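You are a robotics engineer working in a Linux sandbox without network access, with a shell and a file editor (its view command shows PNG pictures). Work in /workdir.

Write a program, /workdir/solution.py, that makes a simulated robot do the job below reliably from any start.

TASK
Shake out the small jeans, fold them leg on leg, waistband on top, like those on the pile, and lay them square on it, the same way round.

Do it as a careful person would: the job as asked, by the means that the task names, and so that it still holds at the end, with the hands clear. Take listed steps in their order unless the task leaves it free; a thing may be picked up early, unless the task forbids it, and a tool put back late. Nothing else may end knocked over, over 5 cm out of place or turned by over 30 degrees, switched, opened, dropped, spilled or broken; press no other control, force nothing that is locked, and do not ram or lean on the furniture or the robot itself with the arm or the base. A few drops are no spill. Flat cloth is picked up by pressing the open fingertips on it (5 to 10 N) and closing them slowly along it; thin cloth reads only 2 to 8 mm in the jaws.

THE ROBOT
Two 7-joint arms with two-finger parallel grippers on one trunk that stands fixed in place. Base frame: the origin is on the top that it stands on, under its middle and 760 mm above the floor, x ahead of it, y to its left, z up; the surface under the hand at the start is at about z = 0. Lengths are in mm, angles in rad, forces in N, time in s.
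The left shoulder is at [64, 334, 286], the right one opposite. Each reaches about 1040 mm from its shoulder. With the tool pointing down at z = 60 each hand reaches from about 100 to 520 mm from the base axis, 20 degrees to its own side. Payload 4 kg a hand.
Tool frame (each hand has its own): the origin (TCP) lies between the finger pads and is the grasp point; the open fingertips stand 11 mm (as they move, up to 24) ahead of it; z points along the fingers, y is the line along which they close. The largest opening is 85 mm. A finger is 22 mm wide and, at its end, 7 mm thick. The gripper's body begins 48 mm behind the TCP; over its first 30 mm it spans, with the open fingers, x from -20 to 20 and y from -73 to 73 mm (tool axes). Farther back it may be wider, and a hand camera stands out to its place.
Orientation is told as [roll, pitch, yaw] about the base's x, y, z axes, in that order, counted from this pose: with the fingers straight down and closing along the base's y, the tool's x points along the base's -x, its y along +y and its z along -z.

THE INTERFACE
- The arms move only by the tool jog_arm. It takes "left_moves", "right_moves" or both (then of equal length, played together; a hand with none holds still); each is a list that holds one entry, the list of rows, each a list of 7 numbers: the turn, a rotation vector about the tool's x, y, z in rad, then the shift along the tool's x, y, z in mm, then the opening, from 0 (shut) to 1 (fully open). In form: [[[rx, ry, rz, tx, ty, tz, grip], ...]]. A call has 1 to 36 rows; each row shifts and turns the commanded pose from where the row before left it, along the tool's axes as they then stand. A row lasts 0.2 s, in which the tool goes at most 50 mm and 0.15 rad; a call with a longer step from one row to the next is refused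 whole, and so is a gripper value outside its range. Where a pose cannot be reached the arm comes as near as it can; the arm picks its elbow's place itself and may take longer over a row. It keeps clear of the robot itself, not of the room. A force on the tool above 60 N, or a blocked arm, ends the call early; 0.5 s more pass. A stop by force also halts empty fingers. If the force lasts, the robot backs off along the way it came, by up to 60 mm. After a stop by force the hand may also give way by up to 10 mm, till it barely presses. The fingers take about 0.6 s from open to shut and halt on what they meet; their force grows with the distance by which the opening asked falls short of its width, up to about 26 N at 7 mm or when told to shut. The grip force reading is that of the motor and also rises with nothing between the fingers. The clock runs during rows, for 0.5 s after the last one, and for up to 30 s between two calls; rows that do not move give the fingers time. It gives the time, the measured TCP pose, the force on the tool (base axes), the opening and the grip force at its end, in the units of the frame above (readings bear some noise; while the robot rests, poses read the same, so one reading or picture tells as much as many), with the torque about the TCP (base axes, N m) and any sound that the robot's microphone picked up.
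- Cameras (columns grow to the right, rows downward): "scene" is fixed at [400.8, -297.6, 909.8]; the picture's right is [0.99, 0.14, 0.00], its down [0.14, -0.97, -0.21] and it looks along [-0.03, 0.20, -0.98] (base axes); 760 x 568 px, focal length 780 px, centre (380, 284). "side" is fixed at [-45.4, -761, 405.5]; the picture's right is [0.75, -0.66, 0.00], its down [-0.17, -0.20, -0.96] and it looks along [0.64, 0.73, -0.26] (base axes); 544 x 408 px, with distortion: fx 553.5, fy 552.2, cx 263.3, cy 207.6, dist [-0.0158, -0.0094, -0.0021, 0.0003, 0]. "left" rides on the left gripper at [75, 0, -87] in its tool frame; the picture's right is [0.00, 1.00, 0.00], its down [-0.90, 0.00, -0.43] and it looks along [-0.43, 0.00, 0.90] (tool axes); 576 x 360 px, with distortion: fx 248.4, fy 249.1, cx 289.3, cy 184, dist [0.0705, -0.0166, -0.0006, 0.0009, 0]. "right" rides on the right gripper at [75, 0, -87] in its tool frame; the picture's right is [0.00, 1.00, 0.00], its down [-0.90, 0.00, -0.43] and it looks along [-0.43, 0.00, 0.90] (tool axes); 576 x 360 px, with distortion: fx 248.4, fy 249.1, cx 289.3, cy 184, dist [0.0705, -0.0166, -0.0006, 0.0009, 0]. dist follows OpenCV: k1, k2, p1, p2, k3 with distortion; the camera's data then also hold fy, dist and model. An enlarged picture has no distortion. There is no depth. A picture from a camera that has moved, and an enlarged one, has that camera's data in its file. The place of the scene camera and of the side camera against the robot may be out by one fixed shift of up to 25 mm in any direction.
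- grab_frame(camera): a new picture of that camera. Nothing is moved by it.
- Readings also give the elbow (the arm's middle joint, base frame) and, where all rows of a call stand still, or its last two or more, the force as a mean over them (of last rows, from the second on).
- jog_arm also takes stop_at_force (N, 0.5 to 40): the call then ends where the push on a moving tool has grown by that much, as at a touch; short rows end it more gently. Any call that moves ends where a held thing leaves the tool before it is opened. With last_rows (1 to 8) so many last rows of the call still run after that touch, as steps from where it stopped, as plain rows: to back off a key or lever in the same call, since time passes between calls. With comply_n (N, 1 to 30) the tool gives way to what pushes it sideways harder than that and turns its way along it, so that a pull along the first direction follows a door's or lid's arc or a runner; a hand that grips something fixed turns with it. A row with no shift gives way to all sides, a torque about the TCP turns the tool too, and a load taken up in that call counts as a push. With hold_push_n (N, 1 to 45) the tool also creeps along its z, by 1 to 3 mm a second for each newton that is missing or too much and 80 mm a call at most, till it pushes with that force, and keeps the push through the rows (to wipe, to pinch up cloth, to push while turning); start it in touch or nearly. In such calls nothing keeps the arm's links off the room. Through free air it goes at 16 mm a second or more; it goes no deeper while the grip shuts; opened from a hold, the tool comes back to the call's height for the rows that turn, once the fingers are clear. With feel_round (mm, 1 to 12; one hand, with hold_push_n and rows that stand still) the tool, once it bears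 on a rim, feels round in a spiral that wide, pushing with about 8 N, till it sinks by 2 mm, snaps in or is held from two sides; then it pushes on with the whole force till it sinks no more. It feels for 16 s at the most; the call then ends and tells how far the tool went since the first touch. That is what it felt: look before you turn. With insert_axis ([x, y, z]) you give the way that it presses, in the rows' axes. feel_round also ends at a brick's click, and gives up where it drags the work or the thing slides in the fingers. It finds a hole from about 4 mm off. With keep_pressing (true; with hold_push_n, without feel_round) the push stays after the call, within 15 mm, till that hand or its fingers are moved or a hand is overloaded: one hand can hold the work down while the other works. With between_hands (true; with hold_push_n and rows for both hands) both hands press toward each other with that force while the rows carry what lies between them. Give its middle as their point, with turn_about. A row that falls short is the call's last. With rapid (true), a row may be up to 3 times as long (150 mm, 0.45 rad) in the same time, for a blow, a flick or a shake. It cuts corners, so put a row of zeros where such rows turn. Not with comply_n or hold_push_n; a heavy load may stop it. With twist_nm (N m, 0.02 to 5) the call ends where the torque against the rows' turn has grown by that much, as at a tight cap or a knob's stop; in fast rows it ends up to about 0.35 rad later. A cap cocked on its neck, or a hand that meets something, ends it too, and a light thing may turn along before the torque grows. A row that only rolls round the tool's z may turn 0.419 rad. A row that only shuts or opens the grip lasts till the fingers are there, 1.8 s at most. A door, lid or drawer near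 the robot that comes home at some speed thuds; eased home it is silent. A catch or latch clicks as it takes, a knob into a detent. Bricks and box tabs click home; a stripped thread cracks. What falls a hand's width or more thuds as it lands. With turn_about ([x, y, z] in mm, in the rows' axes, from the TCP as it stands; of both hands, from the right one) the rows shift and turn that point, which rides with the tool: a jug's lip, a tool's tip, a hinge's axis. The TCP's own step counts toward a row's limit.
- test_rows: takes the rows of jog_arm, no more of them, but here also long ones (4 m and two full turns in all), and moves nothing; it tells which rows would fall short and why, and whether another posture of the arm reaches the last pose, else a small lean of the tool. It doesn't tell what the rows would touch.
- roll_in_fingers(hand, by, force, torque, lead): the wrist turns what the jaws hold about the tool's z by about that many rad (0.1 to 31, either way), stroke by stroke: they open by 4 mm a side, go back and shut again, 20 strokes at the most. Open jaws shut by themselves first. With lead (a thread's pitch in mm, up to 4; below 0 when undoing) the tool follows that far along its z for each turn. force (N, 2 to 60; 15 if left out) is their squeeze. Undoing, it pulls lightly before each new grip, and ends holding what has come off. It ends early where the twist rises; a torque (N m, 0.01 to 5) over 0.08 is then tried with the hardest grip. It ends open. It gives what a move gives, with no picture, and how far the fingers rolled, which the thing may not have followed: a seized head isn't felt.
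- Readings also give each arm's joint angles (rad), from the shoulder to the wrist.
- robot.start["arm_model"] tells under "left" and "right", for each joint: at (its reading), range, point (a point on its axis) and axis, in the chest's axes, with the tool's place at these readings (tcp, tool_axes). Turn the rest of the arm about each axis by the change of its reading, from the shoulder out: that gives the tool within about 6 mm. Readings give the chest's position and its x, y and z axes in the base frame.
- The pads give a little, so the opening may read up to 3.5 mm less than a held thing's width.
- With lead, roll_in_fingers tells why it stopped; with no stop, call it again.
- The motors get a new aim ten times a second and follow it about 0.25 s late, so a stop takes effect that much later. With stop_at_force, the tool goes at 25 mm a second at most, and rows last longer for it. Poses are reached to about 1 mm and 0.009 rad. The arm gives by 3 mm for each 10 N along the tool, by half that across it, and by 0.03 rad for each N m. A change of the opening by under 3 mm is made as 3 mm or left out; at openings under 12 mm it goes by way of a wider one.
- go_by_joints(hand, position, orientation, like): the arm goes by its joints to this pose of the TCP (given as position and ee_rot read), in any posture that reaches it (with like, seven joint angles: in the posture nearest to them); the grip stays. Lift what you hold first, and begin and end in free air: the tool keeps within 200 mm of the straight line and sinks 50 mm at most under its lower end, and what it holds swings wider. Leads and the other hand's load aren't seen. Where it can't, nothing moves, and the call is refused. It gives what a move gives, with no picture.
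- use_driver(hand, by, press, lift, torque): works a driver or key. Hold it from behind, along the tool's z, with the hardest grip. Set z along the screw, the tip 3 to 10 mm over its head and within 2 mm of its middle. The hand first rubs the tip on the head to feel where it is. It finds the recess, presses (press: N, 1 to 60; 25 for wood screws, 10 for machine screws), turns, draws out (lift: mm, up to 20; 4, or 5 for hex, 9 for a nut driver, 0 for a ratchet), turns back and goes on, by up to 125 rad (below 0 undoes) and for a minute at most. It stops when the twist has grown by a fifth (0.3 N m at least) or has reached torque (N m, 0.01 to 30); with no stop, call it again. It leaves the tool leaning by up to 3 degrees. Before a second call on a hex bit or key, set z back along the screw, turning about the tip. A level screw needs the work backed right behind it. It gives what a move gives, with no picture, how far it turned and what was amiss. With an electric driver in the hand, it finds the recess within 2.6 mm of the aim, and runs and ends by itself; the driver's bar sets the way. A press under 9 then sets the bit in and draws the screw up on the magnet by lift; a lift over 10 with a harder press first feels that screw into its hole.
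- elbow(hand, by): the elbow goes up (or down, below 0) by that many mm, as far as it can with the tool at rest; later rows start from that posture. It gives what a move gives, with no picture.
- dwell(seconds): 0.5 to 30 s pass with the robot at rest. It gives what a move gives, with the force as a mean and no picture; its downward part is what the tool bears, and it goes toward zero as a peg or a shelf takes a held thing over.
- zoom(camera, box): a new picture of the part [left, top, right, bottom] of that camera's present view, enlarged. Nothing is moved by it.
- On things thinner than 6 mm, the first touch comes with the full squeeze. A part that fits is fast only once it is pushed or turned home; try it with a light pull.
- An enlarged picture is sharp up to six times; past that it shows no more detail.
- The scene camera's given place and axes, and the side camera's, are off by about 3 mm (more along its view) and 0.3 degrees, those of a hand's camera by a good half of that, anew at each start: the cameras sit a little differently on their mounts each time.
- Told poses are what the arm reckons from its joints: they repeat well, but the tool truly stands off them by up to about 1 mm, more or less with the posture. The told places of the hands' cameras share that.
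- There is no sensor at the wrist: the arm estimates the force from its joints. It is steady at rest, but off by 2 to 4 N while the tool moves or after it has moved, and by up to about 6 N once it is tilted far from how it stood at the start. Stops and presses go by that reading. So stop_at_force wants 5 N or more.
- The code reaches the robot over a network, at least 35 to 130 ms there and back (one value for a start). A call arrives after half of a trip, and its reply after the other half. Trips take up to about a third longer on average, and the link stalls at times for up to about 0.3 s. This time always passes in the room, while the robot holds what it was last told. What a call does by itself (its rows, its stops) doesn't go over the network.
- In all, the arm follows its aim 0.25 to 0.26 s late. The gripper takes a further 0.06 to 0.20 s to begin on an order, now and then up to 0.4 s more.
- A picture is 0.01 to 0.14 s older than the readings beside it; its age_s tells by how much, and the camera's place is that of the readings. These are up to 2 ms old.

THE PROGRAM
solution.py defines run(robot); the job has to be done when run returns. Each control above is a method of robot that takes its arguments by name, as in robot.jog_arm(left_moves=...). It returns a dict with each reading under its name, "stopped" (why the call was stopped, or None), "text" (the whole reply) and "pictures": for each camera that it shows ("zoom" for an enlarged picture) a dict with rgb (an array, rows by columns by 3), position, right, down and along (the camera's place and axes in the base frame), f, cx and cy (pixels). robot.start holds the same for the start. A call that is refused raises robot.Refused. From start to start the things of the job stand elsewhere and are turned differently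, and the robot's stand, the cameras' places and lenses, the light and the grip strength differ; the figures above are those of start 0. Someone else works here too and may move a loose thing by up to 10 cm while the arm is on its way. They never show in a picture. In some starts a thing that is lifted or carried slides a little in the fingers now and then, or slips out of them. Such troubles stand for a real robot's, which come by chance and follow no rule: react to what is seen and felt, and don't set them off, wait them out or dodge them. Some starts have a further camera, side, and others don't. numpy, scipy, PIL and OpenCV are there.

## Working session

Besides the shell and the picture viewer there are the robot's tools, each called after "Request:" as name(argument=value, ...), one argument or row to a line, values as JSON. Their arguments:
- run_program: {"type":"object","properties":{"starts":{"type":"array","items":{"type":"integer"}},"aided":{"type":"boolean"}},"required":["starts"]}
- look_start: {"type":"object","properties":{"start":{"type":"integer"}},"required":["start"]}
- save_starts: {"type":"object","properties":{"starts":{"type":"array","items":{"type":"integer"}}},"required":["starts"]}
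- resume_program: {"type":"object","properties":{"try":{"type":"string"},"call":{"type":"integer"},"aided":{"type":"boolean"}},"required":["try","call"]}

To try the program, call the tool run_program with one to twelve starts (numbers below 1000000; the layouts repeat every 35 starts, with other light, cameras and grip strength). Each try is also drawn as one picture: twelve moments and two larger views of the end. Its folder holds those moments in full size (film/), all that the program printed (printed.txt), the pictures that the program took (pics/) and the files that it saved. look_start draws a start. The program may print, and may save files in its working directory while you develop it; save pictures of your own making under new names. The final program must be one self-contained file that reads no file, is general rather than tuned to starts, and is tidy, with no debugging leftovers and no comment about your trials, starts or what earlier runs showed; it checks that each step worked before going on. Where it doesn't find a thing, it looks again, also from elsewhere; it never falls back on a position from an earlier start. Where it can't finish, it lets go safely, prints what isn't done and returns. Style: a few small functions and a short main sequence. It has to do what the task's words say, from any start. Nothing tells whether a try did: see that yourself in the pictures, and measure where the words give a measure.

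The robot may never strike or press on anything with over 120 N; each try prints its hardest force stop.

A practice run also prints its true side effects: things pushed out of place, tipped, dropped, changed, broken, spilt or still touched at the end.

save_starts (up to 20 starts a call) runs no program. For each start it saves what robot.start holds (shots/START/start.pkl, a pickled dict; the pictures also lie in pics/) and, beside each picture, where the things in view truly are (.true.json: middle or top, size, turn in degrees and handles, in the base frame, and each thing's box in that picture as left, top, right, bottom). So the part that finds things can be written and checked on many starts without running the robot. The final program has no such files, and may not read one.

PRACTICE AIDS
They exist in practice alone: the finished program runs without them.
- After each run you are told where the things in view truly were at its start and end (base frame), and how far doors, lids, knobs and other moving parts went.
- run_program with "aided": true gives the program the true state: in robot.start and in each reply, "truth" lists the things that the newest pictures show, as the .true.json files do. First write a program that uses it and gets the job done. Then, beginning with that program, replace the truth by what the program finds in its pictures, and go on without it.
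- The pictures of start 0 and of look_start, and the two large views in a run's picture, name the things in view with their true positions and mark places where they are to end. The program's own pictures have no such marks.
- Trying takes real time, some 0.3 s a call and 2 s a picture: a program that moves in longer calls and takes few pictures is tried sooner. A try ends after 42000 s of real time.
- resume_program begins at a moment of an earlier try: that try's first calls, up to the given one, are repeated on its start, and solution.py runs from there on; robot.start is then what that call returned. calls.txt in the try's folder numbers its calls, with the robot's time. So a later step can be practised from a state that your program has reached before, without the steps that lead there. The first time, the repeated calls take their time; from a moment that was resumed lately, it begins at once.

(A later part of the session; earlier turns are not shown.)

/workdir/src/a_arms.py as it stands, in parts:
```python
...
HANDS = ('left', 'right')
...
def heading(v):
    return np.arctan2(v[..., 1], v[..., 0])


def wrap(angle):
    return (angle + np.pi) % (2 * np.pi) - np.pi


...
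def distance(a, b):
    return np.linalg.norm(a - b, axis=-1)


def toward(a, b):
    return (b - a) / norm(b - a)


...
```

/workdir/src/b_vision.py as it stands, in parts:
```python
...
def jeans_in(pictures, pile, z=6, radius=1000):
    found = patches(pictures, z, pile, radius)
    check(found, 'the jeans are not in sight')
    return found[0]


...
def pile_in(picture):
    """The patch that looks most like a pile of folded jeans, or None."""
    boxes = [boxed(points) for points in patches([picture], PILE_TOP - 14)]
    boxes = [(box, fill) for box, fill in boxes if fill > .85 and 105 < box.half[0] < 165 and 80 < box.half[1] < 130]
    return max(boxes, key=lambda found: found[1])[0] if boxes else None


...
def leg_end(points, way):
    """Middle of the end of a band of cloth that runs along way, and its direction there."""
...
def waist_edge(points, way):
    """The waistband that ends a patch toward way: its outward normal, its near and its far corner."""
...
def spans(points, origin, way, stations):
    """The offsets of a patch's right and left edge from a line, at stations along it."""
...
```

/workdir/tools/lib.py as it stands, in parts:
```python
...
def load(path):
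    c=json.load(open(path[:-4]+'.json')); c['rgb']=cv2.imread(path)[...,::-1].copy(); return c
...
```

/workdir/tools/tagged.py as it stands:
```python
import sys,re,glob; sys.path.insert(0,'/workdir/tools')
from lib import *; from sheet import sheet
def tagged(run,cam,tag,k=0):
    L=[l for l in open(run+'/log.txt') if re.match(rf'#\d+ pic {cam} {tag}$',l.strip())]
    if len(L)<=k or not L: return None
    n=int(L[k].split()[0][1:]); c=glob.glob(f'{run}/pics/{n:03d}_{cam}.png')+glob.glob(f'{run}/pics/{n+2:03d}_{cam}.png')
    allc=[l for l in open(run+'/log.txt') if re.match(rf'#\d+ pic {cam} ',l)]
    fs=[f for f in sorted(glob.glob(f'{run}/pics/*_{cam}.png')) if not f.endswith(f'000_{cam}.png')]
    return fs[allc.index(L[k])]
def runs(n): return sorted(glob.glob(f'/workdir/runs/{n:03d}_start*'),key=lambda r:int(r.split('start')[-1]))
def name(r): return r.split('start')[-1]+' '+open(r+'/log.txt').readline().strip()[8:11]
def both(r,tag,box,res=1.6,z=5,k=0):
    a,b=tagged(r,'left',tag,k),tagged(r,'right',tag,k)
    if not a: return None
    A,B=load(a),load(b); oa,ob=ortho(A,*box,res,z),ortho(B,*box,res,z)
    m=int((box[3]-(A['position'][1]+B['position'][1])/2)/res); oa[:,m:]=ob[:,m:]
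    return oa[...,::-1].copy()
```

View /workdir/viz/a.png

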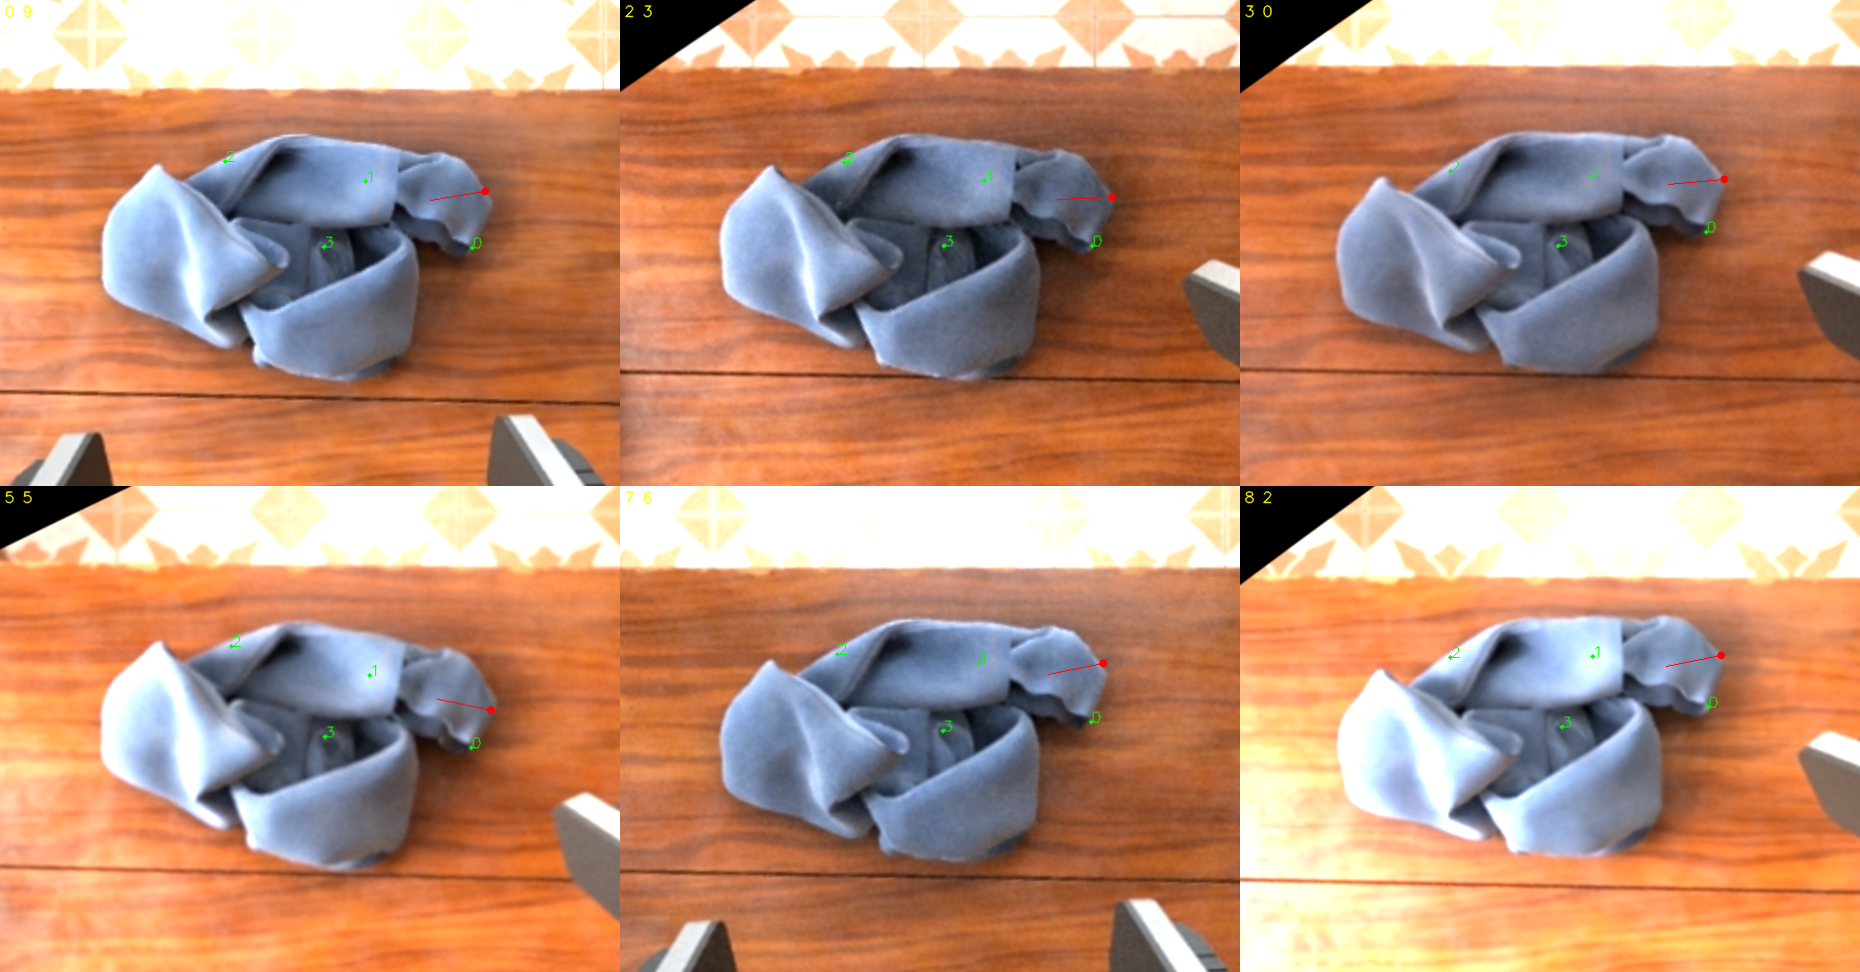

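```bash
cd /workdir; cat > /tmp/a3.py <<'EOF'
import sys,glob; sys.path.insert(0,'/workdir/tools')
from tagged import *
import json
exec(open('/workdir/src/a_arms.py').read()+open('/workdir/src/b_vision.py').read())
np.set_printoptions(linewidth=200,suppress=True)
for r in runs(9):
    p=pile_in(load(tagged(r,'left','heap')))
    for tag,way in(('open',Y),('flat',-Y),('slid',-Y)):
        if not tagged(r,'left',tag): continue
        P=jeans_in([load(tagged(r,h,tag)) for h in HANDS],p)
        n,a,b=waist_edge(P,way); m=(a+b)/2; L=((P-m)@-n).max()
        try: S=spans(P,m,-n,[30,100,200,300,450,600]); w=np.round(S[:,1]-S[:,0]); c=np.round(S.mean(1))
        except Trouble: w=c=None
        print(name(r),tag,'ang',round(np.degrees(wrap(heading(n)-heading(way)))),'waist',round(distance(a,b)),round(toward(a,b)@n,2),'mid',np.round(m-p.centre),'L',round(L),'area',len(P)*4//1000,w,c)
    if tagged(r,'left','strip'):
        P=jeans_in([load(tagged(r,h,'strip')) for h in HANDS],p)
        w,_=leg_end(P,-Y); h,_=leg_end(P,Y); L=distance(w,h); S=spans(P,w,toward(w,h),np.arange(20,L-10,60))
        print('    strip',np.round(w-p.centre),np.round(h-p.centre),round(L),len(P)*4//1000,np.round(S.T))
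EOF
python3 /tmp/a3.py; grep -v '^    T' runs/009_start0/log.txt | cut -c1-250 | tail -42
```

```text
0 9 open ang 24 waist 250 0.03 mid [   3. -251.] L 511 area 128 None None
0 9 flat ang -6 waist 286 0.06 mid [  69. -699.] L 650 area 188 [305. 338. 354. 318. 299.  59.] [ -6.   2.   8.  14.  27. -50.]
0 9 slid ang 0 waist 250 0.03 mid [  75. -831.] L 712 area 194 [266. 306. 336. 320. 276. 258.] [ 0. -4. -1. -3. -5. -4.]
    strip [ 139. -844.] [ 133. -120.] 724 113 [[ -73.  -84. -100. -103. -109. -100.  -86.  -83.  -85.  -88.  -82.  -72.]
 [  63.   66.   70.   71.   75.   74.   74.   69.   71.   70.   64.   64.]]
2 3 open ang -2 waist 222 -0.03 mid [  -1. -142.] L 694 area 171 [234. 264. 284. 321. 346. 368.] [ -7. -27. -50. -31. -28. -26.]
3 0 open ang 0 waist 269 -0.07 mid [ 133. -324.] L 501 area 108 None None
3 0 flat ang -18 waist 293 0.05 mid [  78. -861.] L 474 area 122 None None
    strip [ 220. -922.] [ 157. -413.] 513 67 [[ -36.  -61.  -45.  -53.  -66. -102.  -78.  -65.  -58.]
 [  61.  115.   75.   77.   84.   47.   52.   54.   54.]]
5 5 open ang 26 waist 210 0.05 mid [ -50. -260.] L 589 area 137 None None
5 5 flat ang -10 waist 245 0.15 mid [   0. -842.] L 679 area 125 [256. 290. 333. 180. 171.  83.] [ -2.  -5. -15.  80. 113.  95.]
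    strip [  91. -909.] [-153. -478.] 495 101 [[-101. -175. -278. -261. -229. -217. -193.  -61.]
 [  30.   35.   16.   10.   18.   30.   33.   36.]]
7 6 open ang -8 waist 250 0.01 mid [  31. -159.] L 614 area 140 [264. 296. 281. 361. 388.  73.] [  -3.  -17.  -53.  -27.  -17. -167.]
7 6 flat ang -10 waist 240 0.0 mid [ -25. -736.] L 657 area 168 [248. 313. 353. 349. 351. 272.] [ 2. 12. 20. 18. 22. 42.]
7 6 slid ang -8 waist 247 0.01 mid [ -27. -856.] L 714 area 186 [261. 313. 353. 344. 332. 284.] [ 4.  3.  7. 10. 13. 46.]
    strip [  59. -879.] [  79. -154.] 725 112 [[ -68.  -80.  -98. -109. -111. -111. -116. -116. -105.  -89.  -75.  -62.]
 [  58.   70.   76.   75.   67.   59.   52.   50.   52.   55.   55.   57.]]
8 2 open ang 4 waist 320 -0.04 mid [  51. -332.] L 538 area 127 None None
10 8 open ang 4 waist 300 -0.05 mid [ 159. -293.] L 550 area 118 None None
10 8 flat ang -4 waist 348 0.08 mid [  93. -852.] L 591 area 148 None None
13 7 open ang 18 waist 257 0.03 mid [  29. -188.] L 637 area 154 [266. 316. 327. 356. 385. 279.] [  -5.  -10.  -32.  -82. -135. -141.]
13 7 flat ang -4 waist 262 -0.05 mid [  73. -876.] L 702 area 195 [273. 313. 349. 323. 283. 259.] [11. 10. 19. 21. 31. 42.]
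    strip [ 140. -893.] [ 123. -164.] 730 114 [[ -72.  -84.  -99. -105. -106.  -97.  -93.  -86.  -86.  -85.  -78.  -66.]
 [  66.   80.   89.   90.   84.   79.   71.   70.   64.   59.   55.   54.]]
20 1 open ang 24 waist 249 0.01 mid [  31. -265.] L 596 area 134 [276. 341. 350. 389. 329.   2.] [ -13.  -34.  -79. -114. -143.  -73.]
20 1 flat ang -6 waist 285 0.04 mid [  79. -847.] L 653 area 180 [310. 335. 344. 310. 284. 262.] [-1.  3. 11. 14. 27. 46.]
    strip [ 168. -876.] [ 197. -196.] 680 96 [[-71. -88. -88. -93. -85. -76. -66. -61. -57. -54. -55.]
 [ 73.  78.  85.  83.  75.  72.  73.  71.  66.  58.  53.]]
21 4 open ang 20 waist 252 -0.01 mid [  50. -232.] L 638 area 135 [270. 336. 373. 368. 386. 102.] [  -8.  -20.  -44.  -73. -108.  -20.]
21 4 flat ang -8 waist 218 -0.08 mid [ 106. -875.] L 701 area 193 [271. 323. 356. 330. 314. 311.] [-0.  8. 17. 26. 49. 69.]
    strip [ 201. -902.] [ 230. -185.] 717 105 [[-63. -75. -87. -88. -86. -76. -65. -57. -56. -54. -53. -53.]
 [ 59.  77.  86.  86.  89.  91.  89.  88.  86.  79.  65.  59.]]
23 10 open ang 22 waist 314 0.11 mid [   8. -319.] L 479 area 111 None None
23 10 flat ang -16 waist 272 -0.01 mid [ 135. -716.] L 634 area 142 [302. 361. 432. 274. 129.  31.] [ 18.  44.  52. 144. 113. 137.]
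23 10 slid ang -20 waist 268 0.02 mid [ 135. -844.] L 643 area 154 [282. 351. 426. 286. 129.  61.] [  5.  42.  67. 169. 160. 219.]
25 11 open ang -36 waist 244 -0.08 mid [ -27. -277.] L 518 area 140 None None
25 11 flat ang -2 waist 235 0.06 mid [ -71. -759.] L 632 area 152 [300. 350. 390. 408. 406. 114.] [ -4.  -4.  -3.  -2.  -8. 123.]
#68 pic right folded held
#69 pic scene folded held
#70 [167.2/5187] open s0 l:[491,11,41] w45.1 F[0,-1,2] L[-24,1] q[0.3,1.1,-0.4,1.0,0.2,1.4,0.9] r:[520,-642,41] w45.6 F[0,0,-2] L[-24,1] q[-0.4,1.1,0.2,0.9,0.0,1.5,-1.1] 
#71 [169.3/5206] off s0 l:[553,11,140] w45.1 F[-1,-1,1] L[-22,-1] q[0.4,1.1,-0.4,0.6,0.2,1.7,1.0] r:[583,-643,140] w45.6 F[0,1,-2] L[-17,-2] q[-0.4,1.1,0.2,0.6,0.0,1.7,-1.1] 
#72 [172.4/5212] look s0 l:[423,-29,399] w85.3 F[1,0,0] L[18,-18] q[0.7,0.2,-0.1,1.5,0.0,1.1,-0.0] r:[400,-472,400] w85.3 F[1,0,-2] L[23,-10] q[-0.4,-0.2,-0.0,1.8,-0.0,1.1,-0.0] 
#73 pic left strip
#74 pic right strip
strip [462.8,-677.4] 141.1 [459.3,38.6] 134.2 716.1
#77 [175.3/5221] over s0 l:[458,-3,130] w64.0 F[0,0,-1] L[0,0] q[0.7,0.7,0.0,1.5,-0.0,1.0,-0.7] r:[462,-636,129] w64.5 F[0,0,-1] L[0,0] q[-0.6,0.6,0.1,1.6,-0.1,0.9,0.7] 
#78 [176.5/5230] down s0 l:[460,-3,28] w64.0 F[0,-1,1] L[0,0] q[0.7,0.8,0.0,1.6,-0.0,0.7,-0.7] r:[463,-635,28] w64.5 F[2,-1,1] L[0,0] q[-0.6,0.8,0.1,1.6,-0.1,0.7,0.7] 
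#79 [177.9/5257] press s0 l:[461,-4,22] w64.9 F[-2,0,6] L[0,0] q[0.7,0.8,0.0,1.6,-0.0,0.7,-0.7] r:[463,-636,23] w65.1 F[2,0,7] L[0,0] q[-0.6,0.8,0.1,1.6,-0.1,0.7,0.7] 
#80 [182.5/5391] close s0 l:[461,-13,30] w12.8 F[-1,-10,9] L[0,-1] q[0.7,0.8,0.0,1.6,-0.0,0.7,-0.7] r:[464,-630,30] w12.4 F[0,6,7] L[0,0] q[-0.6,0.8,0.1,1.6,-0.1,0.7,0.7] 
#81 [185.2/5506] raise s0 l:[461,-186,335] w10.7 F[0,0,-1] L[6,-7] q[0.9,0.8,0.1,0.6,-0.0,1.6,-0.9] r:[462,-467,424] w11.1 F[2,0,-5] L[0,0] q[-0.3,0.3,0.1,1.2,-0.0,1.7,0.4] 
#82 [189.5/5658] carry s0 l:[195,183,322] w10.5 F[0,-2,0] L[1,-2] q[1.0,-0.3,0.1,2.1,0.0,1.3,-2.4] r:[474,161,407] w10.7 F[-1,-2,-3] L[9,11] q[0.8,0.7,-0.4,0.6,0.3,1.6,0.6] 
#83 [191.9/5730] wait s0 l:[195,183,322] w10.5 F[0,-2,0] L[1,-2] q[1.0,-0.3,0.1,2.1,0.0,1.3,-2.4] r:[472,162,406] w10.7 F[0,-2,-2] L[9,11] q[0.8,0.7,-0.4,0.6,0.3,1.6,0.6] 
#84 pic left over pile
#85 pic right over pile
#86 pic scene over pile
#87 pic side over pile
#88 [194.2/5784] lower s0 l:[200,184,199] w10.5 F[-2,0,0] L[1,-2] q[0.9,-0.1,0.1,2.4,0.0,0.9,-2.4] r:[501,163,277] w10.7 F[1,0,0] L[9,11] q[0.7,0.7,-0.4,1.0,0.3,1.2,0.6] 
#89 pic side lowered
#90 [196.1/5831] hem in s0 l:[314,197,105] w10.5 F[-2,-1,1] L[1,-2] q[0.7,0.3,0.3,2.3,-0.2,0.5,-1.8] r:[501,163,277] w10.7 F[1,0,0] L[9,11] q[0.7,0.7,-0.4,1.0,0.3,1.2,0.6] 
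#91 pic scene hem in
#92 pic side hem in
#93 [197.6/5884] open s0 l:[314,198,105] w45.1 F[-2,-1,0] L[1,-2] q[0.7,0.3,0.3,2.3,-0.2,0.5,-1.8] r:[501,163,277] w10.7 F[1,0,0] L[9,11] q[0.7,0.7,-0.4,1.0,0.3,1.2,0.6] 
#94 [199.0/5923] off s0 l:[324,197,205] w45.1 F[0,0,-2] L[2,-2] q[0.8,0.1,0.4,2.2,-0.1,0.9,-1.9] r:[501,163,276] w10.7 F[1,0,0] L[9,11] q[0.7,0.7,-0.4,1.0,0.3,1.2,0.6] 
#95 [201.2/5979] away s0 l:[347,377,480] w85.3 F[0,0,0] L[10,0] q[1.4,-0.5,0.9,1.5,0.5,1.8,-0.6] r:[501,163,277] w10.7 F[1,0,0] L[9,11] q[0.7,0.7,-0.4,1.0,0.3,1.2,0.6] 
#96 pic left hem released
#97 pic side hem released
#98 [204.5/6073] waist over s0 l:[347,377,480] w85.3 F[0,-1,1] L[10,0] q[1.4,-0.5,0.9,1.5,0.5,1.8,-0.6] r:[249,138,117] w10.7 F[2,0,-1] L[10,12] q[1.1,0.6,-0.2,1.9,0.4,0.5,-0.1] 
#99 pic left waist held
#100 pic scene waist held
#101 pic side waist held
#102 [206.1/6123] open s0 l:[347,377,480] w85.3 F[0,-1,1] L[10,0] q[1.4,-0.5,0.9,1.5,0.5,1.8,-0.6] r:[248,138,117] w44.7 F[3,0,-1] L[10,12] q[1.1,0.6,-0.2,1.9,0.4,0.5,-0.1] 
#103 [207.4/6155] off s0 l:[347,377,480] w85.3 F[0,-1,1] L[10,0] q[1.4,-0.5,0.9,1.5,0.5,1.8,-0.6] r:[238,138,217] w44.7 F[0,-1,-2] L[10,12] q[1.0,0.4,-0.3,1.7,0.3,0.8,0.1] 
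#104 [209.2/6178] look s0 l:[347,376,480] w85.3 F[0,-1,1] L[10,0] q[1.4,-0.5,0.9,1.5,0.5,1.8,-0.6] r:[288,-228,401] w85.3 F[2,1,-2] L[18,8] q[0.6,-0.4,0.1,1.9,0.1,1.3,-0.1] 
#105 [211.5/6185] elbow left 40 s0 l:[348,376,479] w85.3 F[1,-2,0] L[10,0] q[0.7,-0.2,0.6,1.5,0.1,1.7,-0.2] r:[288,-228,401] w85.3 F[2,1,-3] L[18,8] q[0.6,-0.4,0.1,1.9,0.1,1.3,-0.1] 
#106 [213.2/6190] look s0 l:[288,206,330] w85.3 F[-1,0,1] L[20,-11] q[0.8,-0.4,0.2,2.2,0.1,1.0,-0.2] r:[288,-228,401] w85.3 F[2,1,-3] L[18,8] q[0.6,-0.4,0.1,1.9,0.1,1.3,-0.1] 
#107 pic left end
#108 pic right end
#109 pic scene end
#110 pic side end
```

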